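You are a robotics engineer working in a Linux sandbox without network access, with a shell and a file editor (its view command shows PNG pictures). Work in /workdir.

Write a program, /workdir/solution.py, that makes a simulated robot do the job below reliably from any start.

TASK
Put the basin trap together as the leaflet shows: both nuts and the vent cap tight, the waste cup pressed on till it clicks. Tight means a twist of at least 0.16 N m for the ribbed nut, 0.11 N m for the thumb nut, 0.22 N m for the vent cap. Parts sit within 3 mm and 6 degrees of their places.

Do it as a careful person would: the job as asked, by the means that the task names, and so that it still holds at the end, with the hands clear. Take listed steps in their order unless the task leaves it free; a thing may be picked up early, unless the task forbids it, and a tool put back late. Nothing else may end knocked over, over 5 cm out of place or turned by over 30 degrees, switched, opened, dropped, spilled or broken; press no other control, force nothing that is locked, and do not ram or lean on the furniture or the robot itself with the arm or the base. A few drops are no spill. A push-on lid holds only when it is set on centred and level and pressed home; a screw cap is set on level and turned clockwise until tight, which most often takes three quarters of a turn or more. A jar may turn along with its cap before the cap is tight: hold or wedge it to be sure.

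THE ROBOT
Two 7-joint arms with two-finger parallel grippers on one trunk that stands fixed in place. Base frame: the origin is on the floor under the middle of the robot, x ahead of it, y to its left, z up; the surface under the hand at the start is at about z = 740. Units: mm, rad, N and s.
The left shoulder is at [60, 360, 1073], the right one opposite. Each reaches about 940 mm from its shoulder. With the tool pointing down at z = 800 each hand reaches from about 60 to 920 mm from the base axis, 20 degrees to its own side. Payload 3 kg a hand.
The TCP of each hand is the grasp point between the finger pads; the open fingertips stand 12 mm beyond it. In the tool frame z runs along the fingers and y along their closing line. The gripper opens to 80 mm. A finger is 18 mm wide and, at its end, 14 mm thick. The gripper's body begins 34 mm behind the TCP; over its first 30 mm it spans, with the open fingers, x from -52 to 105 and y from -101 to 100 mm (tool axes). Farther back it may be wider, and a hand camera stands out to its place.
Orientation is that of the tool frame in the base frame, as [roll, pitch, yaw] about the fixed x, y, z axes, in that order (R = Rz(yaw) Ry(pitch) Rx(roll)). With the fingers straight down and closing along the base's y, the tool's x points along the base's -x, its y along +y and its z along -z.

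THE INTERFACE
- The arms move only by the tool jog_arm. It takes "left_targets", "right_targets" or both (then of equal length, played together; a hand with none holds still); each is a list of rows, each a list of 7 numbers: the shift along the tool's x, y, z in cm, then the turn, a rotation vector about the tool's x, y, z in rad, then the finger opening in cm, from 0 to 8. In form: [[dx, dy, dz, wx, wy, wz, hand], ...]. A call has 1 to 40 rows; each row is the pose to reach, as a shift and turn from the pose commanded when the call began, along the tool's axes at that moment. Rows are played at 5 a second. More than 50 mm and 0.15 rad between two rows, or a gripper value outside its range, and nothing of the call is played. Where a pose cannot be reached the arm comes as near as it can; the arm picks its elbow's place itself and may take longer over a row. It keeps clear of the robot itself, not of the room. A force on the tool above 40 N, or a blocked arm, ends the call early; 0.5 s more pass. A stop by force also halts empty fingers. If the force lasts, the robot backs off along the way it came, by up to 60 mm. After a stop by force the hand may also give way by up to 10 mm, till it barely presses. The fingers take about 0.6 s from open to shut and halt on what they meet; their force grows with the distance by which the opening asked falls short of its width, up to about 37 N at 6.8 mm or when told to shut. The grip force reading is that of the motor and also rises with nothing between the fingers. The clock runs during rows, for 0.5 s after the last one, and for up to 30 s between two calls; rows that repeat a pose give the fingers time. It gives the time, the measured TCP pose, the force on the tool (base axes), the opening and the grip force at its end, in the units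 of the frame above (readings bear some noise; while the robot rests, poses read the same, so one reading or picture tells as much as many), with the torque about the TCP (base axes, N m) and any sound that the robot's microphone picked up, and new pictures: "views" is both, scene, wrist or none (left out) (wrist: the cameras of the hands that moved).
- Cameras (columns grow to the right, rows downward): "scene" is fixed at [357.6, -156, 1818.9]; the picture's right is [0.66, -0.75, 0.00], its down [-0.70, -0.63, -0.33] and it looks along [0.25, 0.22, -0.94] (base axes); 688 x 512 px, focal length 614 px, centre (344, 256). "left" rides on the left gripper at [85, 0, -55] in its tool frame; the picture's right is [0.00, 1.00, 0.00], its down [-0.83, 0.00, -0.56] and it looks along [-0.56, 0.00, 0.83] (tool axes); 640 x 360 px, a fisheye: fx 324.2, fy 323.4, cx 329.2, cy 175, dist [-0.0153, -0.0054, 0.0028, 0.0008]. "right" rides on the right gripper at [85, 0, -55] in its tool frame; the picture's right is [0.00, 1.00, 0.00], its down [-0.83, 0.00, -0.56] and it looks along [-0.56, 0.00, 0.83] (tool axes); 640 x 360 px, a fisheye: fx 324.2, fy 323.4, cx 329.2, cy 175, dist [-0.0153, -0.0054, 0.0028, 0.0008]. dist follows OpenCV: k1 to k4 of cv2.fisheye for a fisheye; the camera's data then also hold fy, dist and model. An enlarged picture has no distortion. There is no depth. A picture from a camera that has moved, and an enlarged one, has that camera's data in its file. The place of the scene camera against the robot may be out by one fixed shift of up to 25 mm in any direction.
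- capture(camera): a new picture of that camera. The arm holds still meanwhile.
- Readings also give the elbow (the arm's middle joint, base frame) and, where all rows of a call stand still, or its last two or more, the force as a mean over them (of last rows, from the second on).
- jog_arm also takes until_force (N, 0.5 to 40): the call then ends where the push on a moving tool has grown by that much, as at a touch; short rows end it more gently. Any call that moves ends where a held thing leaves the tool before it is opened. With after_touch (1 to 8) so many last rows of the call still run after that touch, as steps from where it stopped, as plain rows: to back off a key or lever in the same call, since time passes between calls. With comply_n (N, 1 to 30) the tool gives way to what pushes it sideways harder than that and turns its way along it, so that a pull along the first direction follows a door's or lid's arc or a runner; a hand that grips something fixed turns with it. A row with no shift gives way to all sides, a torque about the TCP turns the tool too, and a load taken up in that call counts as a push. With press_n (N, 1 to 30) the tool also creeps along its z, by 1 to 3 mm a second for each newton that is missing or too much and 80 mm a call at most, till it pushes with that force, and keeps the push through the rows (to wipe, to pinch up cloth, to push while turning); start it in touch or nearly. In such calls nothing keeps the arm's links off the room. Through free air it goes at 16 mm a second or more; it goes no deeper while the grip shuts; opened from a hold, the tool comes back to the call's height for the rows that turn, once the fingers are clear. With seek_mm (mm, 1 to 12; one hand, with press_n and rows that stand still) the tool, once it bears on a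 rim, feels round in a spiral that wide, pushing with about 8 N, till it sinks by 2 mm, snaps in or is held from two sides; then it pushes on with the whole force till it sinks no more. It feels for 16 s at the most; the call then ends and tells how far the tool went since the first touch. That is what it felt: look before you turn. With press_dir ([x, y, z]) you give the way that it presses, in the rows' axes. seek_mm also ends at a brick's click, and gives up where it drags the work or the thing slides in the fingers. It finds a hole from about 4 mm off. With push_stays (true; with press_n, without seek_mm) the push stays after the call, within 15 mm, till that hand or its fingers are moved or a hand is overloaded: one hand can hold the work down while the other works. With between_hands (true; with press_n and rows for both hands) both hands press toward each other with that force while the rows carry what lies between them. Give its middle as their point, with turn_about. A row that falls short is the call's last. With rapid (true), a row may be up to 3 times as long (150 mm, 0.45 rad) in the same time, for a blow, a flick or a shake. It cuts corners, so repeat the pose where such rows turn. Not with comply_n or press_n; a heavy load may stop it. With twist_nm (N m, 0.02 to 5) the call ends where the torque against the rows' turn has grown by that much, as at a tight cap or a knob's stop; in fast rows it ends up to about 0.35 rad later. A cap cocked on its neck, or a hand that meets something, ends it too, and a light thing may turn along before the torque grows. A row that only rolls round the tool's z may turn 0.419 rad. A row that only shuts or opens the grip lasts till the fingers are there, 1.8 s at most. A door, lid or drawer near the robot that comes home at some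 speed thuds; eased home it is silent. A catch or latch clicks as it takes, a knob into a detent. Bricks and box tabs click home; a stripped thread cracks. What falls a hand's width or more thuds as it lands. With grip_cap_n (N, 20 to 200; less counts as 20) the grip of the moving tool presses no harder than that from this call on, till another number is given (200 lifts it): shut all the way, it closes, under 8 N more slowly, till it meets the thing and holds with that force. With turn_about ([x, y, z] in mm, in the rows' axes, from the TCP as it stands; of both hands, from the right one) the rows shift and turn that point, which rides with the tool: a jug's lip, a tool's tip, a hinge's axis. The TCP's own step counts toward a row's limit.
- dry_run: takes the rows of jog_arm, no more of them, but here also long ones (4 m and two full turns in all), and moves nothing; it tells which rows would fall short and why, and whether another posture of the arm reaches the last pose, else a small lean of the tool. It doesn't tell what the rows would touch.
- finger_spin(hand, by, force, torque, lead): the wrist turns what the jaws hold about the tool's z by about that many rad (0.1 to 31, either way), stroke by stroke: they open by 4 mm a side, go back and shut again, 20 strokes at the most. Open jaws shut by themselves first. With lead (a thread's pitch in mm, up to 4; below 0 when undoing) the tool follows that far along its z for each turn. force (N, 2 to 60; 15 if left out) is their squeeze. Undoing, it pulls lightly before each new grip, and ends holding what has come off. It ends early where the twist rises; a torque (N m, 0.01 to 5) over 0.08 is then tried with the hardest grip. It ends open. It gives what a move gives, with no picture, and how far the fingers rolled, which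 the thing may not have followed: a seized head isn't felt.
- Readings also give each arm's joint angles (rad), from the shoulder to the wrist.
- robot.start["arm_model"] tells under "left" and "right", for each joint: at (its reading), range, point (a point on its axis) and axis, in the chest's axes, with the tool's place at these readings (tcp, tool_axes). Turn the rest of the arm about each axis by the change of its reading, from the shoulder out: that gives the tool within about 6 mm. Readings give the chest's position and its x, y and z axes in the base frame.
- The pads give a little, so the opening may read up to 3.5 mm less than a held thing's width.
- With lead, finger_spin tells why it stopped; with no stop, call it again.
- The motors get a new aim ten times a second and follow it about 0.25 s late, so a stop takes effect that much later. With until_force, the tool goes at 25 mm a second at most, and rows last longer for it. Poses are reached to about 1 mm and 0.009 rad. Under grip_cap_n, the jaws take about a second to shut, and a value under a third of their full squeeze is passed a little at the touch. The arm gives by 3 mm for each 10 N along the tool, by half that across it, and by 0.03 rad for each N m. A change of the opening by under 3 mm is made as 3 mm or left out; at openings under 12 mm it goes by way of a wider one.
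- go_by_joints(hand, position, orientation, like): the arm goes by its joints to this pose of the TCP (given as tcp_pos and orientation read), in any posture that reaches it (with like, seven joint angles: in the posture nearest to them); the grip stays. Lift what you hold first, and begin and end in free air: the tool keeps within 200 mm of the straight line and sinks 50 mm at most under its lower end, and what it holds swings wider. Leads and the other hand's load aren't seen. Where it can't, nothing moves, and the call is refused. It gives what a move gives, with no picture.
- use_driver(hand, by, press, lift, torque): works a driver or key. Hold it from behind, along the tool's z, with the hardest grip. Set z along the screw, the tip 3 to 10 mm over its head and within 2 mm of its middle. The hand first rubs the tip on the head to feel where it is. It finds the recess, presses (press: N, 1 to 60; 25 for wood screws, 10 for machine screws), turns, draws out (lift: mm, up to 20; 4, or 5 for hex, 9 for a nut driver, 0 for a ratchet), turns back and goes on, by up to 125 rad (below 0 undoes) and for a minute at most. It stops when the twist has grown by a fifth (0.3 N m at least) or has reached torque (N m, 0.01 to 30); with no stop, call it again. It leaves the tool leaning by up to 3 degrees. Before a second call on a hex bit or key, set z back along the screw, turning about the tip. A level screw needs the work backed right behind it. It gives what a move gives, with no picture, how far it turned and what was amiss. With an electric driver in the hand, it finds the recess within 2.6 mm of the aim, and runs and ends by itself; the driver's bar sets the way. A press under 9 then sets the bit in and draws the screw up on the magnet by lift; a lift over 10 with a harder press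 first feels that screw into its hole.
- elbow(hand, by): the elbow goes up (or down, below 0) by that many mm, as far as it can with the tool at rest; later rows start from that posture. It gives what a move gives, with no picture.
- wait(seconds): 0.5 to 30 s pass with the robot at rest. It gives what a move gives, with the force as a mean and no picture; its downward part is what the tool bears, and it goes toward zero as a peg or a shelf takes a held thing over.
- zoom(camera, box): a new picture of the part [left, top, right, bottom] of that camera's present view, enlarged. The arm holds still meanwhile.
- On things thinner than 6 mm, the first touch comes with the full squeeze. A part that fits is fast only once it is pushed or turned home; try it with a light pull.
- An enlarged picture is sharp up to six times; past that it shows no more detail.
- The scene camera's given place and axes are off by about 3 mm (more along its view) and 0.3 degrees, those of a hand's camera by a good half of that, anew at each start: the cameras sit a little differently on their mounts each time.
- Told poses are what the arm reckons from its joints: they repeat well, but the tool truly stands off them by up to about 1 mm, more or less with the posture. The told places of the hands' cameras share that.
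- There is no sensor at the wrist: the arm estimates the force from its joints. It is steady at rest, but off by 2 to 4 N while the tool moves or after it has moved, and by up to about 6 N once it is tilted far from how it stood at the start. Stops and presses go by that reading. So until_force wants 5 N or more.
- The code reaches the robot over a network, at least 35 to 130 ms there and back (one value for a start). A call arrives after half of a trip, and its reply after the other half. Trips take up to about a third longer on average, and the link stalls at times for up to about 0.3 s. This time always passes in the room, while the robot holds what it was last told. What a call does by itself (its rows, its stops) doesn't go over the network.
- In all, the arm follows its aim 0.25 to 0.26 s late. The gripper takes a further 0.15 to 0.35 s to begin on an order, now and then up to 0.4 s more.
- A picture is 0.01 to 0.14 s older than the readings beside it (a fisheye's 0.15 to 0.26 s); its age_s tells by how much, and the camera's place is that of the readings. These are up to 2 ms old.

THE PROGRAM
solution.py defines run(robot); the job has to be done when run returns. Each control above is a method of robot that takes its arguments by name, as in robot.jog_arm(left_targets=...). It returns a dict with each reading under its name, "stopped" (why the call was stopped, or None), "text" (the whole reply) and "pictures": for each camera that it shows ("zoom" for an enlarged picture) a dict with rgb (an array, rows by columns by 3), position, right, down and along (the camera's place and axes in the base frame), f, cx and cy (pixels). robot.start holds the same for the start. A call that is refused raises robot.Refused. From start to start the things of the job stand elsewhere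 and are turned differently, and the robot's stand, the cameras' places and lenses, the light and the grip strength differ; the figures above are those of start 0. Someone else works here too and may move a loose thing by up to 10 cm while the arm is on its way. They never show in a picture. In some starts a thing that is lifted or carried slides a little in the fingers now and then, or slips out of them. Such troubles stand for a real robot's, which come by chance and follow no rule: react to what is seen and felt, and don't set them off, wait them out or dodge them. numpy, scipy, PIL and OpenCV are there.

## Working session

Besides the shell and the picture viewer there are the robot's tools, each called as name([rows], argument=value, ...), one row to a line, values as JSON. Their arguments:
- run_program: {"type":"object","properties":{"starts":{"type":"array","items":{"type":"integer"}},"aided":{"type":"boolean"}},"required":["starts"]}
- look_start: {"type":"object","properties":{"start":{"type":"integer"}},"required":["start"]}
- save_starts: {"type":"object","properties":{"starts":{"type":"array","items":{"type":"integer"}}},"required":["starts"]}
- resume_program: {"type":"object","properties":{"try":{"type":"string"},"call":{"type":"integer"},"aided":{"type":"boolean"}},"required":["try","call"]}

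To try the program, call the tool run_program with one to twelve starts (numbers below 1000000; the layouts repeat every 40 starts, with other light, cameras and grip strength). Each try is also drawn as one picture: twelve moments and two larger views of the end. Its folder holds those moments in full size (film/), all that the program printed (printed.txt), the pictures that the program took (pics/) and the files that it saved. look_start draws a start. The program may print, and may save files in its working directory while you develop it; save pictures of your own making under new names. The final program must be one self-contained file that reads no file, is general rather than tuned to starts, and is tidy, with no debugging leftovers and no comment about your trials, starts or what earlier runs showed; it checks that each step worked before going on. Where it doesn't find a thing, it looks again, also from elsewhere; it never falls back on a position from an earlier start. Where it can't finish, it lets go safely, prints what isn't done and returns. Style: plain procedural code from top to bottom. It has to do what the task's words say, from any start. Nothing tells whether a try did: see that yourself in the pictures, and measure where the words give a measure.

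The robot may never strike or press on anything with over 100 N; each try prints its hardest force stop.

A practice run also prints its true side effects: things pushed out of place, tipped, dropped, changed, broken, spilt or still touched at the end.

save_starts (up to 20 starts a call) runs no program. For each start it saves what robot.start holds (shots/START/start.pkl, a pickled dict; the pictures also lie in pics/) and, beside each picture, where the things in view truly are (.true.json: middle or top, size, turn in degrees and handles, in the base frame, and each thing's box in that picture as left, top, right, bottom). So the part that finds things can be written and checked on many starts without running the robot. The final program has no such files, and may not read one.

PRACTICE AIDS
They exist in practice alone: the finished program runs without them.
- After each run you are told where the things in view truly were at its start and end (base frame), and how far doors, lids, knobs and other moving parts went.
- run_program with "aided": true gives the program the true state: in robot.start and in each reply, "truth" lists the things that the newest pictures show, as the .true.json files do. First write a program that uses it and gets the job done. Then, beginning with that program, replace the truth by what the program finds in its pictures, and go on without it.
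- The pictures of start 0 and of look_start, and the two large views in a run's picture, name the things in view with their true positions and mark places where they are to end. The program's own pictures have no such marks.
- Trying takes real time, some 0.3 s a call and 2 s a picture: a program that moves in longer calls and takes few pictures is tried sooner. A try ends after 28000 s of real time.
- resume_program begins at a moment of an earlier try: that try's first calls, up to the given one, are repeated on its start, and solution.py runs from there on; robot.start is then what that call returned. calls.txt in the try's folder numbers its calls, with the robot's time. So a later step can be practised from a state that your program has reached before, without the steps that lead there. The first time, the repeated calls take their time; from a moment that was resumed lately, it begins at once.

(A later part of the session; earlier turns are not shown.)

```bash
cd /workdir; cat src/0*.py src/10*.py src/20*.py 2>/dev/null
```

```text
"""Puts the basin trap together as the leaflet shows. Units: mm, rad, N."""
from collections import namedtuple

import cv2
import numpy as np
from scipy.optimize import least_squares, linear_sum_assignment
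from scipy.spatial.transform import Rotation

UP = np.array([0.0, 0.0, 1.0])
TABLE = 740.0


# ---------------------------------------------------------------- the parts

def ring_profile(inner, outer, height, inner_bevel, outer_bevel):
    a, b = inner_bevel, outer_bevel
    return [(inner + a, 0), (outer - b, 0), (outer, b), (outer, height - b), (outer - b, height),
            (inner + a, height), (inner, height - a), (inner, a)]


# Every part is round. Its half section is a list of (radius, height over its foot).
# The two necks of the trap body count their heights from their rims.
PROFILE = {
    'pipe': [(13.35, 0), (15, 0), (15.95, 1), (15.95, 84), (15, 85), (13.35, 85)],
    'washer': ring_profile(16.5, 20.65, 8, 1.0, 0.8),
    'nut': [(22, 0), (25.9, 0), (25.9, 23.8), (24.7, 25), (16.75, 25), (16.75, 23.2), (22, 23.2)],
    'ring': ring_profile(18.55, 23.4, 5, 1.3, 1.3),
    'seat': [(8.45, 0), (10.8, 0), (12, 1.2), (12, 14.3), (16, 14.3), (16, 22), (15, 23), (9.65, 23), (8.45, 21.8)],
    'float': [(0, 0), (7.1, 0), (8, 0.9), (8, 15), (7.1, 15.9), (6, 15.9), (6, 31.8), (5.15, 32.7), (0, 32.7)],
    'cap': [(18.5, 0), (23, 0), (23, 39.5), (21.7, 40.8), (0, 40.8), (0, 38), (18.5, 38)],
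    'cup': [(16.5, 0), (20.4, 0), (20.4, 35.8), (28.3, 35.8), (28.3, 39.2), (20.4, 39.2), (20.4, 43.3), (19.4, 44.3),
            (17.35, 44.3), (17.35, 26), (4.5, 26), (4.5, 42.7), (3, 42.7), (3, 66.5), (2, 67.5), (0, 67.5), (0, 22),
            (16.5, 22)],
    'gasket': ring_profile(20.9, 28.3, 6, 1.0, 0.4),
    'strainer': [(3.6, 0), (28.3, 0), (28.3, 2), (27.3, 3), (8, 3), (8, 11), (3.6, 11)],
    'thumb': ring_profile(3.35, 12.5, 12.4, 0.35, 1.0),
    'cover': [(13, 0), (16, 0), (16, 11), (26.9, 11), (26.9, 16), (18, 18.8), (9, 20.4), (0, 21), (0, 12), (13, 12)],
    'inlet': [(16.4, -40), (20.85, -40), (20.85, -1), (19.85, 0), (17.9, 0), (16.4, -1.5)],
    'vent': [(12.5, -45), (20.85, -45), (20.85, -22), (23.35, -22), (23.35, -18), (17.95, -18), (17.95, -1.2),
             (16.75, 0), (13.7, 0), (12.5, -1.2)],
}
RADIUS = {name: max(r for r, z in section) for name, section in PROFILE.items()}
BORE = {name: min(r for r, z in section) for name, section in PROFILE.items()}
HEIGHT = {name: max(z for r, z in section) for name, section in PROFILE.items()}
RINGS = ('washer', 'ring', 'gasket')
TITLE = {'pipe': 'inlet pipe', 'washer': 'blue washer', 'nut': 'ribbed nut', 'ring': 'red ring', 'seat': 'valve seat',
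         'float': 'valve float', 'cap': 'vent cap', 'cup': 'waste cup', 'gasket': 'black gasket', 'strainer': 'strainer',
         'thumb': 'thumb nut', 'cover': 'drain cover', 'inlet': 'inlet neck', 'vent': 'vent neck'}

# The leaflet's steps in their order. Each gives the part's neck and what it is aimed at, then three heights of its
# foot over the neck's rim: where it is clear of everything, where the hand brings it, and where it ends.
Step = namedtuple('Step', 'neck guide clear set_on home')
STEPS = {
    'pipe': Step('inlet', 'inlet', 0, -30.5, -30.5),
    'washer': Step('inlet', 'pipe', 54.5, 52.5, 0),
    'nut': Step('inlet', 'pipe', 54.5, -4.5, -13.5),
    'ring': Step('vent', 'vent', 0, -1.2, -18),
    'seat': Step('vent', 'vent', 0, -14.3, -14.3),
    'float': Step('vent', 'seat', 8.7, -11.5, -11),
    'cap': Step('vent', 'seat', 22.5, -2.4, -12),
    'cup': Step('inlet', 'pipe', 54.5, 36.4, 35.1),
    'gasket': Step('inlet', 'cup', 102.6, 78, 74.3),
    'strainer': Step('inlet', 'cup', 102.6, 80.4, 80.4),
    'thumb': Step('inlet', 'cup', 102.6, 96.4, 91.5),
    'cover': Step('inlet', 'thumb', 104, 92, 92),
}
# The height of the fingertips over a part's foot and the opening that the jaws then read. Rings are held by their wall.
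GRIP = {'pipe': (62, 31.2), 'washer': (1.6, 5), 'nut': (17, 50.7), 'ring': (1.4, 5.5), 'seat': (15.5, 31.2),
        'float': (22, 10.6), 'cap': (22, 45.5), 'cup': (28, 55.6), 'gasket': (1.4, 7.8), 'strainer': (4, 14.8),
        'thumb': (2.2, 23.6), 'cover': (5, 52.4)}
FINGERTIP = 12.3
TWIST = {'nut': 0.3, 'cap': 0.36, 'thumb': 0.2}


# ---------------------------------------------------------------- geometry

def unit(v):
    return v / np.maximum(np.linalg.norm(v, axis=-1, keepdims=True), 1e-9)


def turn(vector):
    return Rotation.from_rotvec(vector).as_matrix()


def angle_between(a, b):
    return float(np.arccos(np.clip(a @ b, -1, 1)))


def swing(a, b):
    """The shortest turn that takes the direction a to b."""
    normal = np.cross(a, b)
    if np.linalg.norm(normal) < 1e-6:
        normal = np.cross(a, [0.6, 0.8, 0.0])
    return turn(unit(normal) * angle_between(a, b))


def circle(radius, height, count):
    a = (np.arange(count) + 0.5) * 2 * np.pi / count
    return np.c_[radius * np.cos(a), radius * np.sin(a), np.full(count, float(height))]


def hull_points(name, foot, axis, above=-99):
    """Points on the rims of a part that stands with its foot and axis as given."""
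    local = np.vstack([circle(r, max(z, above), 20) for r, z in PROFILE[name]])
    return foot + local @ swing(UP, axis).T


def skin(name):
    """Circles on a part's surface, about a millimetre apart."""
    section = np.array(PROFILE[name], float)
    return np.array([circle(*(a + (b - a) * s), 20) for a, b in zip(section, np.roll(section, -1, 0))
                     for s in np.arange(0, 1, 1 / np.ceil(np.linalg.norm(b - a)))])


SKIN = {name: skin(name) for name in PROFILE}


def project(picture, points):
    """The pixels at which a picture shows points of the base frame."""
    d = (points - picture['position']) @ np.array([picture['right'], picture['down'], picture['along']]).T
    x, y, z = d[..., 0], d[..., 1], d[..., 2]
    if picture.get('model') == 'fisheye':
        r = np.maximum(np.hypot(x, y), 1e-6)
        t = np.arctan2(r, z)
        scale = t * np.polyval([*picture['dist'][::-1], 1], t * t) / r
    else:
        scale = 1 / np.maximum(z, 1e-3)
    return np.stack([picture['cx'] - 0.5 + picture['f'] * x * scale,
                     picture['cy'] - 0.5 + picture.get('fy', picture['f']) * y * scale], -1)


def paint_hull(mask, picture, points, value=1):
    pixels = np.clip(project(picture, points), -5000, 5000).round().astype(np.int32)
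    cv2.fillConvexPoly(mask, cv2.convexHull(pixels), value)


# ---------------------------------------------------------------- measuring a part by its edges

def solid_at(stack, points):
    """Which points lie in the material of a stack of parts, each given by its name and the height of its foot."""
    section = np.zeros((3200, 320), np.uint8)
    for name, height in stack:
        cv2.fillPoly(section, [np.round((np.array(PROFILE[name]) + [0, height + 160]) * 10).astype(np.int32)], 1)
    section = cv2.erode(section, np.ones((3, 3), np.uint8))
    rows = np.clip((points[..., 2] + 160.05) * 10, 0, 3199).astype(int)
    columns = np.clip((np.hypot(points[..., 0], points[..., 1]) + 0.05) * 10, 0, 319).astype(int)
    return section[rows, columns] > 0


def visible_edges(name, eye, above, stack):
    """Points, tangents and weights of the edges seen from eye, in the part's frame. Outlines weigh 1, creases less."""
    section = np.array(PROFILE[name], float)
    points, tangents, weights = [], [], []
    for i, (r, z) in enumerate(section):
        r_next, z_next = section[(i + 1) % len(section)]
        sides = unit(np.array([section[i] - section[i - 1], [r_next - r, z_next - z]]))
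        if r > 1 and sides[0] @ sides[1] < 0.95:
            radial = circle(1, 0, int(24 + 2.5 * r))
            rim = radial * r + UP * z
            facing = [((radial * dz - UP * dr) * (eye - rim)).sum(1) > 0 for dr, dz in sides]
            convex = sides[0, 0] * sides[1, 1] > sides[0, 1] * sides[1, 0]
            keep = facing[0] | facing[1] if convex else facing[0] & facing[1]
            points.append(rim[keep])
            tangents.append(np.cross(UP, radial)[keep])
            weights.append(np.where(facing[0] ^ facing[1], 1.0, 0.4 if convex else 0.15)[keep])
        if r > 1 and r_next == r and z_next - z > 4 and np.hypot(*eye[:2]) > r + 1:
            heights = np.arange(z + 1, z_next - 0.5, 1.5)
            for sign in (-1, 1):
                a = np.arctan2(eye[1], eye[0]) + sign * np.arccos(r / np.hypot(*eye[:2]))
                points.append([r * np.cos(a), r * np.sin(a), 0] + np.outer(heights, UP))
                tangents.append(np.tile(UP, (len(heights), 1)))
                weights.append(np.full(len(heights), 0.15 if name in ('nut', 'cap', 'thumb', 'inlet', 'vent') else 1.0))
    points, tangents, weights = np.vstack(points), np.vstack(tangents), np.concatenate(weights)
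    rays = points[:, None] + unit(eye - points)[:, None] * np.geomspace(0.3, 90, 160)[:, None]
    keep = ~solid_at([(name, 0), *stack], rays).any(1) & (points[:, 2] >= above)
    return points[keep], tangents[keep], weights[keep]


def edge_maps(smooth):
    """For twelve directions, how clearly each pixel lies on an edge across that direction, from 0 to 1."""
    gx, gy = cv2.Sobel(smooth, -1, 1, 0) / 8, cv2.Sobel(smooth, -1, 0, 1) / 8
    xx, xy, yy = (cv2.GaussianBlur(m.sum(2), (0, 0), 0.8) for m in (gx * gx, gx * gy, gy * gy))
    grain = float(np.median(np.sqrt(xx + yy)))
    across = [np.sqrt(np.abs(xx * c * c + 2 * xy * c * s + yy * s * s))
              for c, s in ((float(np.cos(a)), float(np.sin(a))) for a in np.arange(12) * np.pi / 12)]
    clear = [np.maximum(across[k] - across[(k + 6) % 12] - 0.6 * grain, 0) for k in range(12)]
    return [m / (m + 1.0 + grain) for m in clear], grain


def spread_maps(maps, width):
    """The edge maps with their edges widened by so many pixels, and how many times smaller they are made."""
    shrink = max(1, int(width / 1.5))
    size = 2 * int(width * 0.6) + 1
    wide = [cv2.dilate(m, np.ones((size, size), np.uint8))[::shrink, ::shrink] for m in maps]
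    return np.array([np.pad(cv2.GaussianBlur(m, (0, 0), 0.6 * width / shrink), 1) for m in wide]), shrink


def fit_part(picture, name, foot, axis=UP, sideways=6.0, depth=4.0, tilt=0.0, above=-12, stack=()):
    """Lays a part's edges over those of an enlarged picture, searching so far round the given pose.

    Gives its foot, its axis and the share of its outline that lies on edges of the picture."""
    smooth = cv2.GaussianBlur(np.sqrt(picture['rgb'].astype(np.float32)) * 16, (0, 0), 1.1)
    maps, grain = edge_maps(smooth)
    hidden = np.pad(picture.get('hidden', np.zeros(smooth.shape[:2], np.uint8))[3:-3, 3:-3], 3, constant_values=1)
    limit = np.array(hidden.shape[::-1]) - 1
    frame = swing(UP, axis)
    top = foot + axis * HEIGHT[name]
    sight = swing(UP, unit(top - picture['position']))
    px_per_mm = picture['f'] / ((top - picture['position']) @ picture['along'])
    span = np.array([sideways, sideways, depth, tilt, tilt])
    lever = max(RADIUS[name], 0.5 * (HEIGHT[name] - max(above, 0)))
    per_mm = np.array([1, 1, np.linalg.norm(top - picture['position']) / lever, 1.5 / lever, 1.5 / lever])

    def poses(x):
        return top + x[:, :3] @ sight.T, frame @ turn(np.c_[x[:, 3:], np.zeros(len(x))])

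    def pixels(x, points):
        tops, frames = poses(x)
        return project(picture, tops[:, None] + (points - UP * HEIGHT[name]) @ frames.transpose(0, 2, 1))

    def edges(x):
        tops, frames = poses(x[None])
        eye = (picture['position'] - tops[0]) @ frames[0] + UP * HEIGHT[name]
        points, tangents, weights = visible_edges(name, eye, above, stack)
        at = pixels(x[None], points)[0]
        normals = unit(pixels(x[None], points + 0.1 * tangents)[0] - at)[:, ::-1] * [1, -1]
        u, v = np.clip(at.round(), 0, limit).astype(int).T
        keep = hidden[v, u] == 0
        return points[keep], normals[keep], weights[keep]

    def scores(x, seen, spread):
        (points, normals, weights), (wide, shrink) = seen, spread
        bins = np.round(np.arctan2(normals[:, 1], normals[:, 0]) * 12 / np.pi).astype(int) % 12
        at = np.clip(pixels(x, points) / shrink + 1.5, 0, np.array(wide.shape[:0:-1]) - 1).astype(int)
        return wide[bins, at[..., 1], at[..., 0]] @ weights / max(weights.sum(), 1)

    def snap(x, seen, reach):
        points, normals, weights = seen
        at = pixels(x[None], points)[0]
        steps = np.arange(-reach - 1.5, reach + 1.6, 0.5)
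        line = (at[:, None] + normals[:, None] * steps[:, None]).astype(np.float32)
        along = normals[:, None, ::-1].astype(np.float32) * np.float32([1, -1])
        colours = sum(cv2.remap(smooth, line + k * along, None, cv2.INTER_LINEAR) for k in (-4, -2, 0, 2, 4)) / 5
        slope = np.linalg.norm(colours[:, 4:] - colours[:, :-4], axis=2) / 2
        before, here, after = slope[:, :-2], slope[:, 1:-1], slope[:, 2:]
        peaks = np.where((here >= before) & (here > after), here, 0)
        pick = np.arange(len(at)), (peaks * np.exp(-(steps[3:-3] / reach) ** 2)).argmax(1)
        shift = steps[3:-3][pick[1]] + 0.25 * (after - before)[pick] / np.maximum((2 * here - before - after)[pick], 1e-6)
        clear = np.clip(peaks[pick] / (0.5 + grain) - 0.7, 0, 1)
        return at + normals * np.where(clear > 0, shift, 0)[:, None], clear

    random = np.random.default_rng(0)
    cloud = random.uniform(-1, 1, (2500, 5)) * span * random.choice([0.3, 1, 1], (2500, 5))
    best = np.zeros(5)
    for blur in (1.6, 0.8, 0.4, 0.2, 0.1):
        if blur > 0.4 and (span / per_mm).max() < 3 * blur:
            continue
        spread = spread_maps(maps, max(blur * px_per_mm, 1.0))
        for _ in range(3):
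            seen = edges(best)
            if len(seen[0]) < 15:
                return foot, axis, 0.0
            leaders = cloud[np.argsort(-scores(cloud, seen, spread))[:30]]
            best = leaders[0]
            noise = random.normal(0, 1, (600, 5)) * np.minimum(blur * per_mm, span / 2) * random.choice([0.3, 0.7, 1.5], (600, 1))
            cloud = np.clip(np.vstack([leaders, np.tile(leaders, (20, 1)) + noise]), -1.2 * span, 1.2 * span)
    seen = points, normals, weights = edges(best)
    if len(points) < 15:
        return foot, axis, 0.0
    for reach in (2.5, 2.0, 1.5):
        found, clear = snap(best, seen, reach)

        def misses(y):
            return np.r_[((pixels((y * span)[None], points)[0] - found) * normals).sum(1) * np.sqrt(weights) * clear, y]

        best = least_squares(misses, best / np.maximum(span, 1e-9), loss='soft_l1', f_scale=0.5).x * span
    tops, frames = poses(best[None])
    share = float(np.average(snap(best, seen, 2.0)[1], weights=weights ** 3))
    return tops[0] - frames[0][:, 2] * HEIGHT[name], frames[0][:, 2], share
```

```bash
cd /workdir; cat src/30*.py src/40*.py
```

```text
# ---------------------------------------------------------------- moving and looking

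ARMS = {'left': {}, 'right': {}}
FIXTURES = {}  # trap, board and leaflet: (middle of the foot, yaw)
PARTS = {}  # the necks, and each part whose place is known: (foot, axis)
LAST_SEEN = {}  # each part whose place isn't known: where to look for it first
MOUNTED = []
HEARD = []


class Trouble(Exception):
    """A step did not go as it should."""


def note(reply):
    """Keeps the readings of a reply."""
    for hand, arm in ARMS.items():
        if hand + '_tcp_pos' in reply:
            arm['at'] = np.array(reply[hand + '_tcp_pos'], float)
            arm['axes'] = Rotation.from_euler('xyz', reply[hand + '_orientation']).as_matrix()
            arm['width'] = reply[hand + '_width']
            arm['force'] = np.array(reply[hand + '_ft_force'], float)
            arm['joints'] = np.array(reply[hand + '_joint angles'], float)
    if 'snap' in str(reply.get('heard')) or 'click' in str(reply.get('heard')):
        HEARD.append(reply['heard'])
    return reply


def read_start(robot):
    note(robot.start)
    for hand, arm in ARMS.items():
        lens = {key: value for key, value in robot.start['pictures'][hand].items() if key != 'rgb'}
        for key in ('right', 'down', 'along'):
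            lens[key] = lens[key] @ arm['axes']
        lens['position'] = (lens['position'] - arm['at']) @ arm['axes']
        model = {key: np.array(value, float) for key, value in robot.start['arm_model'][hand].items()}
        for key in ('point', 'axis', 'tcp', 'tool_axes'):
            model[key] = model[key] @ robot.start['chest axes']
        for key in ('point', 'tcp'):
            model[key] += robot.start['chest position']
        arm.update(model=model, shoulder=model['point'][0], lens=lens, lens_shift=np.zeros(3), opening=80.0, holds=None)


def tool_axes(yaw, lean=0.0):
    """Fingers down. At yaw 0 the camera is on the robot's side; a lean above 0 swings the fingertips away from it."""
    return turn(UP * yaw) @ np.diag([-1.0, 1.0, -1.0]) @ turn([0, -lean, 0])


def bearing(hand, at):
    """The direction in which points lie from the hand's shoulder."""
    offset = at - ARMS[hand]['shoulder']
    return np.arctan2(offset[..., 1], offset[..., 0])


def easy_yaw(hand, at):
    """The yaw of a tool over this point that has the wrist in the middle of its range."""
    model = ARMS[hand]['model']
    return bearing(hand, at) - model['axis'][6] @ model['tool_axes'][2] * model['range'][6].mean()


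def heading(hand, at, axes):
    """The tool's yaw, counted so that it runs on without a jump over the whole range of the wrist."""
    middle = easy_yaw(hand, at)
    return middle + (np.arctan2(-axes[..., 0, 1], axes[..., 1, 1]) - middle + np.pi) % (2 * np.pi) - np.pi


def poses_between(hand, start, end, step):
    """Tool poses along a straight line, so many mm apart at most. The wrist turns the way that is open to it."""
    yaw = heading(hand, *end) - heading(hand, *start)
    tip = Rotation.from_matrix(start[1].T @ turn(-UP * yaw) @ end[1]).as_rotvec()
    count = int(max(np.linalg.norm(end[0] - start[0]) / step, (abs(yaw) + np.linalg.norm(tip)) / 0.14)) + 1
    return [(start[0] + (end[0] - start[0]) * s, turn(UP * yaw * s) @ start[1] @ turn(tip * s))
            for s in np.arange(1, count + 1) / count]


def follow(robot, hand, poses, **options):
    """Takes the tool through these poses, one a row, until something stops it."""
    arm = ARMS[hand]
    while True:
        turned = np.cumsum([np.linalg.norm(a[1] - b[1]) for a, b in zip([(0, arm['axes'])] + poses, poses)])
        count = min(np.searchsorted(turned, 4.0), 40)
        batch, poses = poses[:count], poses[count:]
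        rows = [[*map(float, (at - arm['at']) @ arm['axes'] / 10),
                 *map(float, Rotation.from_matrix(arm['axes'].T @ axes).as_rotvec()), arm['opening'] / 10] for at, axes in batch]
        reply = note(robot.jog_arm(**{hand + '_targets': rows}, **options))
        if arm['holds'] and ('left the tool' in (reply['stopped'] or '') or arm['width'] < 0.4 * arm['holds']['width']):
            raise lost(hand)
        if reply['stopped'] or not poses:
            return reply


def lost(hand):
    """Notes that a part has slipped out of a hand, and gives the trouble to raise."""
    arm = ARMS[hand]
    name, arm['holds'] = arm['holds']['name'], None
    LAST_SEEN[name] = arm['at']
    return Trouble(f'the {TITLE[name]} slipped out of the fingers')


def move(robot, hand, at=None, axes=None, opening=None, step=30.0, rest=0, **options):
    """Moves the tool in a straight line by so many mm a row, then rests for some rows."""
    arm = ARMS[hand]
    goal = arm['at'] if at is None else at, arm['axes'] if axes is None else axes
    if opening is not None:
        arm['opening'] = float(np.clip(opening, 0, 80))
    return follow(robot, hand, poses_between(hand, (arm['at'], arm['axes']), goal, step) + [goal] * rest, **options)


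def load_pose(hand):
    """The foot and the axis of the part that a hand holds."""
    arm = ARMS[hand]
    return arm['at'] + arm['axes'] @ arm['holds']['foot'], arm['axes'] @ arm['holds']['axis']


def hand_camera(hand):
    """The data of a hand's camera where it is now."""
    arm = ARMS[hand]
    camera = dict(arm['lens'], position=arm['at'] + arm['axes'] @ (arm['lens']['position'] + arm['lens_shift']))
    for key in ('right', 'down', 'along'):
        camera[key] = arm['axes'] @ camera[key]
    return camera


def box_corners(x, y, z):
    return np.array([(a, b, c) for a in x for b in y for c in z], float)


def finger_mask(picture, at, axes, width):
    """What a hand's own fingers cover in its picture."""
    mask, gap = np.zeros(picture['rgb'].shape[:2], np.uint8), width / 2
    pad = box_corners((-10.5, 10.5), (gap - 1.5, gap + 16), (-12, 12.5))
    shank = np.vstack([box_corners((-11, 11), (gap + 5, gap + 17), [-10]), box_corners((-12, 12), (gap + 14, gap + 29), [-36])])
    for side in (-1, 1):
        for corners in (pad, shank):
            paint_hull(mask, picture, at + (corners * [1, side, 1]) @ axes.T)
    return mask


def close_up(robot, hand, points, margin):
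    """An enlarged picture of these points with so many mm round them; what the fingers cover is marked as hidden."""
    arm, camera = ARMS[hand], hand_camera(hand)
    pixels = project(camera, points)
    border = margin * camera['f'] / np.linalg.norm(points.mean(0) - camera['position'])
    low, high = np.maximum(pixels.min(0) - border, 0), np.minimum(pixels.max(0) + border, [640, 360])
    if (high - low).min() < 12:
        raise Trouble('the place is out of view')
    picture = dict(robot.zoom(camera=hand, box=[int(v) for v in (*low, *high)])['pictures']['zoom'])
    picture['position'] = picture['position'] + arm['axes'] @ arm['lens_shift']
    picture['hidden'] = finger_mask(picture, arm['at'], arm['axes'], arm['width'])
    return picture


def measure(robot, hand, name, foot, axis=UP, sideways=3.0, above=-12, **search):
    """Foot, axis and share of a part or a neck, from an enlarged picture."""
    holds = ARMS[hand]['holds']
    picture = close_up(robot, hand, hull_points(name, foot, axis, above), sideways + 3)
    if holds and holds['name'] != name:
        paint_hull(picture['hidden'], picture, hull_points(holds['name'], *load_pose(hand)))
    stack = [(other, PARTS[other][0][2] - foot[2]) for other in ('inlet', 'vent', *MOUNTED)
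             if other != name and np.linalg.norm((PARTS[other][0] - foot)[:2]) < 10]
    return fit_part(picture, name, foot, axis, sideways, above=above, stack=stack, **search)


# ---------------------------------------------------------------- finding things in wide pictures

# log(green / red), log(green / blue) and log(green), each less that of the table top: middles, then spreads.
COLOURS = {
    'table': ((0, 0, -0.1), (0.09, 0.08, 0.45)),
    'white': ((-0.25, -0.18, 0.3), (0.06, 0.07, 0.45)),
    'dark': ((-0.31, -0.08, -1.15), (0.11, 0.14, 0.42)),
    'wood': ((-0.47, 0.19, 0), (0.1, 0.13, 0.45)),
    'blue': ((-0.1, -0.58, -0.35), (0.16, 0.17, 0.4)),
    'red': ((-1.05, 0.08, -0.5), (0.22, 0.16, 0.4)),
    'green': ((0.3, 0.42, 0.0), (0.16, 0.15, 0.45)),
    'yellow': ((-0.43, 1.15, 0.1), (0.17, 0.36, 0.5)),
}
LOOKS = {'pipe': ('white', 'dark', 'blue'), 'washer': ('blue',), 'nut': ('white', 'dark'), 'ring': ('red',),
         'seat': ('green',), 'float': ('yellow',), 'cap': ('white', 'dark'), 'cup': ('white', 'dark', 'yellow'),
         'gasket': ('dark',), 'strainer': ('white', 'dark'), 'thumb': ('yellow',), 'cover': ('white', 'dark')}

# The things that stay on the table are told by patches seen from above: colour, height, x and y ranges, weight.
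# Their x points away from the robot and their y to its left.
PATCHES = {
    'trap': [('wood', 12, (-50, 50), (-110, 110), 2), ('wood', 12, (-62, 62), (-122, 122), -1),
             ('white', 100, (-18, 18), (-125, 62), 2), ('white', 100, (-30, 30), (-137, 74), -1)],
    'board': [('wood', 11, (-30, 30), (-145, 145), 2), ('wood', 11, (-40, 40), (-155, 155), -1),
              ('table', 11, (-30, 30), (-145, 145), -2), ('table', 11, (-40, 40), (-155, 155), 1)],
    'leaflet': [('table', 0, (-116, -96), (-210, 210), 1), ('table', 0, (-96, -76), (-210, 210), -1),
                ('white', 0, (-96, -76), (-210, 210), 0.5),
                ('table', 40, (-86, -46), (-230, 230), 1), ('table', 40, (-86, -46), (-210, 210), -1.5)],
}
# Their solid blocks: x, y and z ranges.
BLOCKS = {
    'trap': [((-50, 50), (-110, 110), (0, 12)), ((-34, 34), (-55, 55), (0, 66)), ((-24, 24), (-69, 69), (0, 122)),
             ((-24, 24), (-132, -45), (76, 128)), ((-21, 21), (-66, -24), (0, 145))],
    'board': [((-30, 30), (-145, 145), (0, 17))],
    'leaflet': [((-96 + 0.5 * z, 97), (-210, 210), (z, z + 5)) for z in range(0, 265, 5)],
}
CELL = 3.0
GRID = np.stack(np.meshgrid(np.arange(240, 1200, CELL), np.arange(-760, 860, CELL), indexing='ij'), -1)
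BARE = np.zeros(GRID.shape[:2], bool)  # where the table top has been seen


def placed(name, points):
    """Points of a fixture's own frame in the base frame."""
    middle, yaw = FIXTURES[name]
    return middle + np.asarray(points, float) @ turn(UP * yaw).T


def ground(point):
    """The height of what a part would lie on at this place."""
    for name in ('trap', 'board'):
        middle, yaw = FIXTURES[name]
        x, y, z = BLOCKS[name][0]
        if (np.abs((point - middle) @ turn(UP * yaw))[:2] < [x[1], y[1]]).all():
            return TABLE + z[1]
    return TABLE


def colour_maps(rgb):
    """For each colour, how likely each pixel is to be of it."""
    light = np.log(cv2.GaussianBlur(rgb.astype(np.float32), (0, 0), 0.6) + 10)
    tint = np.dstack([light[..., 1] - light[..., 0], light[..., 1] - light[..., 2], light[..., 1]])
    greenish = (tint[..., 0] > 0.12) & (tint[..., 1] > 0.03)
    if greenish.any():
        tint -= np.median(tint[greenish], 0)
    near = {colour: (1 + (((tint - np.float32(middle)) / np.float32(spread)) ** 2).sum(2) / 6) ** -5
            for colour, (middle, spread) in COLOURS.items()}
    total = sum(near.values()) + 1e-5
    return {colour: m / total for colour, m in near.items()}


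def as_view(picture, hand_at, hand_axes, width):
    """A hand's wide picture with its colour maps; what the hand itself covers is marked as hidden."""
    view = dict(picture, colours=colour_maps(picture['rgb']))
    view['hidden'] = cv2.dilate(finger_mask(view, hand_at, hand_axes, width), np.ones((9, 9), np.uint8))
    view['hidden'][-36:] = 1
    view['hidden'][:, :16] = 1
    view['hidden'][:, -16:] = 1
    return view


def from_above(views, colours, z):
    """How much of these colours the views show, on the whole, at each cell of the level z."""
    points = np.dstack([GRID, np.full(GRID.shape[:2], z)])
    total, count = 0, 0.05
    for view in views:
        levels = view.setdefault('levels', {})
        if z not in levels:
            pixels = project(view, points).astype(np.float32)
            steep = unit(view['position'] - points)[..., 2].astype(np.float32)
            levels[z] = pixels, steep ** 4 * cv2.remap(1 - view['hidden'], pixels, None, cv2.INTER_NEAREST)
        pixels, weight = levels[z]
        total = total + weight * cv2.remap(sum(view['colours'][c] for c in colours), pixels, None, cv2.INTER_LINEAR)
        count = count + weight
    return total / count


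def find_fixture(views, name, allowed):
    """The foot's middle, the yaw and the fit (0 to 1) of the place among the allowed cells that suits a fixture best."""
    patches = PATCHES[name]
    maps = {(colour, z): from_above(views, [colour], TABLE + z) for colour, z, *_ in patches}
    reach = np.arange(-84, 85) * CELL
    x, y = np.meshgrid(reach, reach, indexing='ij')
    best = -1, None, None
    for yaw in np.radians(np.arange(-40, 41, 2)):
        u, v = x * np.cos(yaw) + y * np.sin(yaw), y * np.cos(yaw) - x * np.sin(yaw)
        kernels = {key: np.zeros(x.shape, np.float32) for key in maps}
        for colour, z, (u0, u1), (v0, v1), weight in patches:
            inside = np.minimum(np.minimum(u - u0, u1 - u), np.minimum(v - v0, v1 - v))
            kernels[colour, z] += weight * np.clip(inside / CELL + 0.5, 0, 1)
        score = sum(cv2.filter2D(maps[key], -1, kernels[key], borderType=cv2.BORDER_CONSTANT) for key in maps)
        score = np.where(allowed, score / sum(np.maximum(k, 0).sum() for k in kernels.values()), -1)
        if score.max() > best[0]:
            best = float(score.max()), np.r_[GRID.reshape(-1, 2)[score.argmax()], TABLE], yaw
    return best[1], best[2], best[0]


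def hide_fixtures(view):
    """Marks what the trap's body and the leaflet cover in a view as hidden."""
    for name, blocks in (('trap', BLOCKS['trap'][1:]), ('leaflet', BLOCKS['leaflet'])):
        for x, y, z in blocks:
            cuts = np.linspace(*y, 7)
            for piece in zip(cuts, cuts[1:]):
                paint_hull(view['hidden'], view, placed(name, box_corners(x, piece, z)))
    view['levels'] = {}


def outline_fit(views, name, foot, axis):
    """Shifts a part over the table to where its outline best bounds its colour in all views. Gives the foot and the fit."""
    rings = foot + SKIN[name] @ swing(UP, axis).T
    middle = foot + axis * HEIGHT[name] / 2
    shifts = np.array([(x, y, 0) for x in range(-14, 15) for y in range(-14, 15)], float)
    total, count = np.zeros(len(shifts)), 0.15
    for view in views:
        pixels = project(view, rings)
        low, high = pixels.min((0, 1)).astype(int) - 4, pixels.max((0, 1)).astype(int) + 6
        if (low < -20).any() or (high > [660, 380]).any():
            continue
        shape = np.zeros((high - low)[::-1], np.uint8)
        cv2.polylines(shape, np.round((pixels - low) * 16).astype(np.int32), True, 1, shift=4)
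        shape = cv2.morphologyEx(shape, cv2.MORPH_CLOSE, np.ones((2, 2), np.uint8), anchor=(0, 0))
        inner = (shape - 0.2 * cv2.erode(shape, np.ones((7, 7), np.uint8))).astype(np.float32)
        outer = (cv2.dilate(shape, np.ones((7, 7), np.uint8)) - shape).astype(np.float32)
        size, centre = tuple(int(n) for n in high - low + 60), tuple(float(c) for c in (low + high - 1) / 2)
        seen = cv2.getRectSubPix(1 - view['hidden'].astype(np.float32), size, centre)
        seen[:max(0, 30 - low[1])] = 0
        colour = seen * cv2.getRectSubPix(sum(view['colours'][c] for c in LOOKS[name]), size, centre)
        sums = [cv2.matchTemplate(m, band / band.sum(), cv2.TM_CCORR) for band in (inner, outer) for m in (colour, seen)]
        u, v = np.clip(project(view, middle + shifts) - project(view, middle) + 30.5, 0, 60).astype(int).T
        inside, inside_seen, outside, outside_seen = (s[v, u] for s in sums)
        weight = (inside_seen * outside_seen) * unit(view['position'] - middle)[2] ** 2
        total += weight * (inside / (inside_seen + 0.01) - outside / (outside_seen + 0.01))
        count = count + weight
    best = np.argmax(total / count)
    return foot + shifts[best], float((total / count)[best])


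def likely_places(views, name):
    """Places on the table where a spot of the part's colour and size stands out."""
    r = np.hypot(*np.mgrid[-16:17, -16:17]) * CELL
    spot = (r <= RADIUS[name]) & (r >= (BORE[name] if name in RINGS else 0))
    halo = (r <= RADIUS[name] + 15) & ~spot
    spots = cv2.filter2D(from_above(views, LOOKS[name], TABLE + 18), -1, spot / spot.sum() - halo / halo.sum())
    on_table = cv2.GaussianBlur(from_above(views, ('table', 'wood'), TABLE), (0, 0), 35 / CELL) > 0.25
    peaks = np.flatnonzero((spots == cv2.dilate(spots, np.ones((11, 11), np.uint8))) & (spots > 0.08) & on_table)
    places = [GRID.reshape(-1, 2)[k] for k in peaks[np.argsort(-spots.ravel()[peaks])][:14]]
    return [np.r_[place, ground(np.r_[place, 0])] for place in places]


def find_parts(views, names):
    """Shares the spots in the views out among these parts. Gives foot, axis and fit of each part that gets one."""
    places, found = [], {}
    for row, name in enumerate(names):
        for place in likely_places(views, name):
            foot, fit = outline_fit(views, name, place, UP)
            column = next((k for k, other in enumerate(places) if np.linalg.norm((other - foot)[:2]) < 19), len(places))
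            if name in PARTS and fit > 0.3 and np.linalg.norm(PARTS[name][0] - foot) < 12:
                fit += 0.15
            if fit > 0.3 and fit > found.get((row, column), (0, 0, 0))[2]:
                found[row, column] = foot, UP, fit
                places += [foot] * (column == len(places))
    fits = np.zeros((len(names), len(places)))
    for key, (foot, axis, fit) in found.items():
        fits[key] = fit
    return {names[key[0]]: found[key] for key in zip(*linear_sum_assignment(-fits ** 2)) if key in found}
```

```bash
cd /workdir; cat src/50*.py src/60*.py
```

```text
# ---------------------------------------------------------------- reach and clearance

def chain(hand, joints):
    """For rows of joint angles: the points and the directions of the joints' axes, and the tool's place and axes."""
    model = ARMS[hand]['model']
    spin, shift = np.tile(np.eye(3), (len(joints), 1, 1)), np.zeros((len(joints), 3))
    points, directions = [], []
    for k in range(7):
        points.append(spin @ model['point'][k] + shift)
        directions.append(spin @ model['axis'][k])
        spin = turn(directions[k] * (joints[:, k] - model['at'][k])[:, None]) @ spin
        shift = points[k] - spin @ model['point'][k]
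    return np.stack(points, 1), np.stack(directions, 1), spin @ model['tcp'] + shift, spin @ model['tool_axes'].T


def solve_joints(hand, ats, axes, joints):
    """Joint angles for tool poses, sought from the given ones, and how far each set stays from the joints' ends."""
    low, high = ARMS[hand]['model']['range'].T
    for damping in np.geomspace(100, 3, 30):
        points, directions, at, frames = chain(hand, joints)
        miss = np.c_[ats - at, 300 * Rotation.from_matrix(axes @ frames.transpose(0, 2, 1)).as_rotvec()]
        rates = np.concatenate([np.cross(directions, at[:, None] - points), 300 * directions], 2)
        step = rates @ np.linalg.solve(rates.transpose(0, 2, 1) @ rates + damping ** 2 * np.eye(6), miss[..., None])
        joints = np.clip(joints + np.clip(step[..., 0], -0.4, 0.4), low, high)
    leeway = np.minimum(joints - low, high - joints).min(1)
    return joints, np.where(np.linalg.norm(miss, axis=1) < 0.5, leeway, -1)


def box_skin(x, y, z, step):
    """Points on the faces of a box."""
    sides = [np.linspace(a, b, int(np.ceil((b - a) / step)) + 1) for a, b in (x, y, z)]
    grid = np.stack(np.meshgrid(*sides), -1).reshape(-1, 3)
    return grid[((grid == grid.min(0)) | (grid == grid.max(0))).any(1)]


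# The gripper's body, its camera and the last two links in the tool frame, and the lower half of a ball round a link.
HAND = np.vstack([*[box_skin((-x, x), (-101, 101), (z, z), 11) for x, z in zip(np.linspace(21, 30, 6), np.linspace(-33, -100, 6))],
                  box_skin((-52, -26), (-17, 17), (-90, -48), 12), box_skin((26, 76), (-14, 14), (-95, -60), 14),
                  [88, 0, -57] + box_skin((-13, 13), (-13, 13), (-13, 13), 9) @ turn([0, 0.59, 0]),
                  box_skin((-33, 33), (44, 92), (-157, -106), 16), box_skin((-12, 12), (-101, -44), (-150, -106), 16),
                  *[circle(45 if z > -160 else 49, z, 24) for z in range(-106, -300, -24)]])
BALL = np.vstack([circle(62 * np.sin(a), -62 * np.cos(a), int(3 + 22 * np.sin(a))) for a in np.arange(0.1, 1.6, 0.28)])


def tool_points(opening, holds=None):
    """Points all over the hand, its fingers and what they hold, in the tool frame."""
    gap = opening / 2
    finger = np.vstack([box_skin((-9, 9), (gap, gap + 15), (-12, 12), 5), box_skin((-11, 11), (gap + 5, gap + 28), (-34, -22), 8)])
    load = [hull_points(holds['name'], holds['foot'], holds['axis'])] if holds else []
    return np.vstack([HAND, finger, finger * [1, -1, 1], *load])


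def arm_points(hand, joints, tool):
    """Points all over the tool and under the forearm, for rows of joint angles."""
    points, directions, at, axes = chain(hand, joints)
    links = [points[:, 4:5] + s * (points[:, 3:4] - points[:, 4:5]) + BALL for s in np.arange(0, 1.1, 0.12)]
    return np.concatenate([at[:, None] + tool @ axes.transpose(0, 2, 1), *links], 1)


def elbow_up(hand, ats, axes):
    """The arm's usual posture for tool poses, and how many mm it is short of full stretch (below 0: out of reach)."""
    model = ARMS[hand]['model']
    roll = model['axis'][6] @ model['tool_axes'][2]
    seeds = np.tile([0, 0.5, 0, 1.7, 0, 0.94, 0], (len(ats), 1))
    seeds[:, 0] = bearing(hand, ats) * model['axis'][0][2]
    seeds[:, 6] = (bearing(hand, ats) - heading(hand, ats, axes)) * roll
    joints, leeway = solve_joints(hand, ats, axes, seeds)
    shoulder, elbow, wrist = chain(hand, joints)[0][:, [0, 3, 4]].transpose(1, 0, 2)
    spare = sum(np.linalg.norm(link, axis=1) for link in (elbow - shoulder, wrist - elbow)) - np.linalg.norm(wrist - shoulder, axis=1)
    return joints, np.where(leeway > 0.03, spare, -1)


def cells_of(points):
    """The rows and columns of the grid that lie under these points."""
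    cells = np.clip(np.round((points[..., :2] - GRID[0, 0]) / CELL), 0, np.array(GRID.shape[:2]) - 1).astype(np.int32)
    return cells[..., 0], cells[..., 1]


def heights(parts, skip=()):
    """The height of the fixtures and of these parts at each cell."""
    solids = [placed(name, box_corners(*block)) for name in FIXTURES for block in BLOCKS[name]]
    for name, (foot, axis) in parts.items():
        rims = hull_points(name, foot, axis).reshape(-1, 20, 3)
        solids += [] if name in skip else list(np.concatenate([rims, np.roll(rims, 1, 0)], 1))
    field = np.full(GRID.shape[:2], TABLE, np.float32)
    for points in sorted(solids, key=lambda solid: solid[:, 2].max()):
        cv2.fillConvexPoly(field, cv2.convexHull(np.stack(cells_of(points)[::-1], 1)), float(points[:, 2].max()))
    return field


def widened(field, margin):
    size = 2 * round(margin / CELL) + 1
    return cv2.dilate(field, cv2.getStructuringElement(cv2.MORPH_ELLIPSE, (size, size)))


def room(points, field, floor):
    """How many mm, up to 21, each set of points keeps from all that stands out of the floor; -1 if it meets something."""
    cells, kept = cells_of(points), np.full(len(points), -1.0)
    for margin in (0, 3, 6, 9, 15, 21):
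        tops = widened(field, margin)[cells]
        kept[(points[..., 2] >= np.where(tops > floor + 0.5, tops + min(margin, 9), floor)).all(1)] = margin
    return kept


def ease(hand, ats, axes, tool, field, floor):
    """How well the arm stands at each of these tool poses; below 0 it can't, or it comes too near something."""
    joints, spare = elbow_up(hand, ats, axes)
    kept = room(arm_points(hand, joints, tool), field, floor)
    twist = np.abs(heading(hand, ats, axes) - easy_yaw(hand, ats))
    merit = 10 + np.sqrt(np.clip(kept, 0, 15)) * 2 + np.sqrt(np.clip(spare, 0, 64)) - 0.4 * twist ** 2
    return np.where((kept >= 3) & (spare > 1.5) & (twist < 2.55), merit, -1)


def resting_pose(hand):
    shoulder = ARMS[hand]['shoulder']
    return shoulder + [290, 70 * np.sign(shoulder[1]), 50], tool_axes(0)


def park(robot, hand):
    """Takes a hand up and to its own side."""
    if np.linalg.norm(ARMS[hand]['at'] - resting_pose(hand)[0]) > 70:
        pass_over(robot, hand, *resting_pose(hand))


def travel(robot, hand, at, axes, opening=None):
    """Takes a hand to a pose, with the other one out of the way."""
    for other in ARMS:
        if other != hand and 'steadies' not in ARMS[other]:
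            park(robot, other)
    pass_over(robot, hand, at, axes, opening)


def pass_over(robot, hand, at, axes, opening=None):
    """Takes a hand to a pose along a path that rises over whatever stands between."""
    arm = ARMS[hand]
    poses = [(arm['at'], arm['axes'])] + poses_between(hand, (arm['at'], arm['axes']), (at, axes), 25)
    ats, frames = (np.array(column) for column in zip(*poses))
    tool = np.vstack([tool_points(width, arm['holds']) for width in {arm['width'], opening or arm['width']}])
    points = arm_points(hand, elbow_up(hand, ats, frames)[0], tool)
    levels = ats[:, 2] + np.maximum(widened(heights(PARTS), 27)[cells_of(points)] + 15 - points[..., 2], 0).max(1)
    index = np.arange(len(levels))
    levels = (levels - 18 * np.maximum(np.abs(index[:, None] - index) - 1, 0)).max(1)
    levels = np.minimum(np.maximum.accumulate(levels), np.maximum.accumulate(levels[::-1])[::-1])
    ats[:, 2] = levels
    stopped = levels[0] > arm['at'][2] + 2 and move(robot, hand, ats[0])['stopped']
    arm['opening'] = arm['opening'] if opening is None else opening
    stopped = stopped or follow(robot, hand, list(zip(ats, frames))[1:])['stopped']
    stopped = stopped or move(robot, hand, at, axes, step=15, rest=3)['stopped']
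    if stopped or np.linalg.norm(arm['at'] - at) > 6:
        raise Trouble(f'the {hand} hand did not get through ({stopped or "out of reach"})')


# ---------------------------------------------------------------- looking over the table

def look_at(robot, spots):
    """Wide views of these spots of the table, each by the hand on its side."""
    views = []
    for x, y in sorted(spots, key=lambda spot: (spot[1] < 0, spot)):
        hand = 'right' if y < 0 else 'left'
        arm = ARMS[hand]
        offset = np.array([max(x - 50, 340), np.clip(y, -560, 600)]) - arm['shoulder'][:2]
        at = np.r_[arm['shoulder'][:2] + offset * min(1, 700 / np.linalg.norm(offset)), 1100]
        travel(robot, hand, at, tool_axes(0, np.arctan2(x - at[0] + 60, 450) - 0.59), 80)
        picture = robot.capture(camera=hand)['pictures'][hand]
        picture = dict(picture, position=picture['position'] + arm['axes'] @ arm['lens_shift'])
        views.append(as_view(picture, arm['at'], arm['axes'], arm['width']))
    return views


def table_spots(rows, columns):
    """Spots of the table, given from the trap."""
    middle = FIXTURES['trap'][0]
    return [(middle[0] + x, middle[1] + y) for x in rows for y in columns]


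def note_parts(views):
    """Brings the places of the loose parts up to date with what these views show."""
    for view in views:
        hide_fixtures(view)
    shown = from_above(views, COLOURS, TABLE) > 0.85
    names = [name for name in STEPS if name not in MOUNTED and (name not in PARTS or shown[cells_of(PARTS[name][0])])]
    for name, (foot, axis, fit) in find_parts(views, names).items():
        PARTS[name] = foot, axis
        LAST_SEEN.pop(name, None)


def survey(robot):
    """Finds the trap, the board, the leaflet and the parts."""
    views = []
    for spots in ([(x, y) for x in (550, 770) for y in (-170, 170)], [(x, y) for x in (430, 660, 900) for y in (-330, 0, 330)]):
        views += look_at(robot, spots)
        middle, yaw, fit = find_fixture(views, 'trap', True)
        if fit > 0.35:
            break
    else:
        raise Trouble('the trap is not to be seen')
    FIXTURES['trap'] = middle, yaw
    distance = np.linalg.norm(GRID - middle[:2], axis=-1)
    for rows, columns in (((-90, 130), (-400, 450)), ((-170, 40, 250), (-300, 0, 300, 560))):
        views += look_at(robot, table_spots(rows, columns))
        FIXTURES['trap'] = find_fixture(views, 'trap', distance < 40)[:2]
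        FIXTURES['board'] = find_fixture(views, 'board', distance > 150)[:2]
        FIXTURES['leaflet'] = find_fixture(views, 'leaflet', (GRID[..., 0] > middle[0] + 120) & (distance < 550))[:2]
        note_parts(views)
        if all(name in PARTS for name in STEPS):
            break
    BARE[:] = from_above(views, ['table'], TABLE) > 0.6
    for name in STEPS:
        if name not in PARTS:
            LAST_SEEN[name] = middle
    PARTS['inlet'], PARTS['vent'] = ((rim, UP) for rim in placed('trap', [(0, 45, 125), (0, -45, 145)]))


def search(robot, name):
    """Looks for a part that isn't where it was: first round that place, then all over the table."""
    x, y = LAST_SEEN[name][:2]
    near = [(x - 70, y - 70), (x - 70, y + 70), (x + 110, y)]
    for spots in (near, table_spots((-120, 110), (-400, -130, 150, 450))):
        note_parts(look_at(robot, spots))
        if name in PARTS:
            return
    raise Trouble(f'the {TITLE[name]} is not to be seen')


def calibrate(robot, hand):
    """Finds how a hand's camera sits on its mount, by looking at one thing from three sides."""
    arm = ARMS[hand]
    for name in sorted(PARTS, key=lambda name: (name in STEPS, np.linalg.norm(PARTS[name][0] - arm['shoulder']))):
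        foot = PARTS[name][0]
        at = foot + UP * (HEIGHT[name] + 55)
        frames = np.array([tool_axes(easy_yaw(hand, at) + yaw) for yaw in (1.7, 0, -1.7)])
        if name in RINGS or ease(hand, np.tile(at, (3, 1)), frames, tool_points(80), heights(PARTS), TABLE).min() < 0:
            continue
        sights = []
        for axes in frames:
            travel(robot, hand, at, axes, 80)
            sights.append((arm['axes'], *measure(robot, hand, name, foot, sideways=9, depth=7, above=-10)))
        rows = np.vstack([np.c_[np.eye(2), -axes[:2, :2]] for axes, *_ in sights])
        seen = np.array([found for _, found, *_ in sights])
        answer = np.linalg.lstsq(rows, seen[:, :2].ravel(), rcond=None)[0]
        if min(share for *_, share in sights) > 0.7 and np.abs(rows @ answer - seen[:, :2].ravel()).max() < 0.7:
            arm['lens_shift'] = np.r_[answer[2:], seen[:, 2].mean() - foot[2]]
            return
    raise Trouble(f'the {hand} camera could not be set right')


def easiest(options):
    """Of (hand, place, axes, ease) choices the easiest one; None if there is none that can be done."""
    best = max(options, key=lambda option: option[3], default=None)
    return best[:3] if best and best[3] >= 0 else None


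def poses_over(hand, at, tool, field, floor):
    """The choices of holding the tool straight down at a place, all round."""
    frames = np.array([tool_axes(easy_yaw(hand, at) + yaw) for yaw in np.linspace(-2.2, 2.2, 23)])
    return [(hand, at, axes, merit) for axes, merit in zip(frames, ease(hand, np.tile(at, (23, 1)), frames, tool, field, floor))]


def look_over(robot, name, foot, hands):
    """Brings the easier of these hands over a place, so that it sees a part there. Gives that hand."""
    at, field = foot + UP * (HEIGHT[name] + 45), heights(PARTS)
    at[2] = max(at[2], widened(field, 30)[cells_of(at)] - 15)
    choice = easiest([pose for hand in hands for pose in poses_over(hand, at, tool_points(80), field, TABLE)])
    if not choice:
        raise Trouble(f'no hand gets over the {TITLE[name]}')
    travel(robot, *choice, 80)
    return choice[0]


def measure_necks(robot):
    """Measures the two necks, and the trap's place by them."""
    for neck in ('inlet', 'vent'):
        hand = look_over(robot, neck, PARTS[neck][0], ARMS)
        rim, axis, share = measure(robot, hand, neck, PARTS[neck][0], sideways=9, depth=2)
        if share < 0.7:
            raise Trouble(f'the {TITLE[neck]} is not where it seemed to be')
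        PARTS[neck] = np.r_[rim[:2], PARTS[neck][0][2]], UP
    middle, across = (PARTS['inlet'][0] + PARTS['vent'][0]) / 2, PARTS['inlet'][0] - PARTS['vent'][0]
    FIXTURES['trap'] = np.r_[middle[:2], TABLE], np.arctan2(-across[0], across[1])
```

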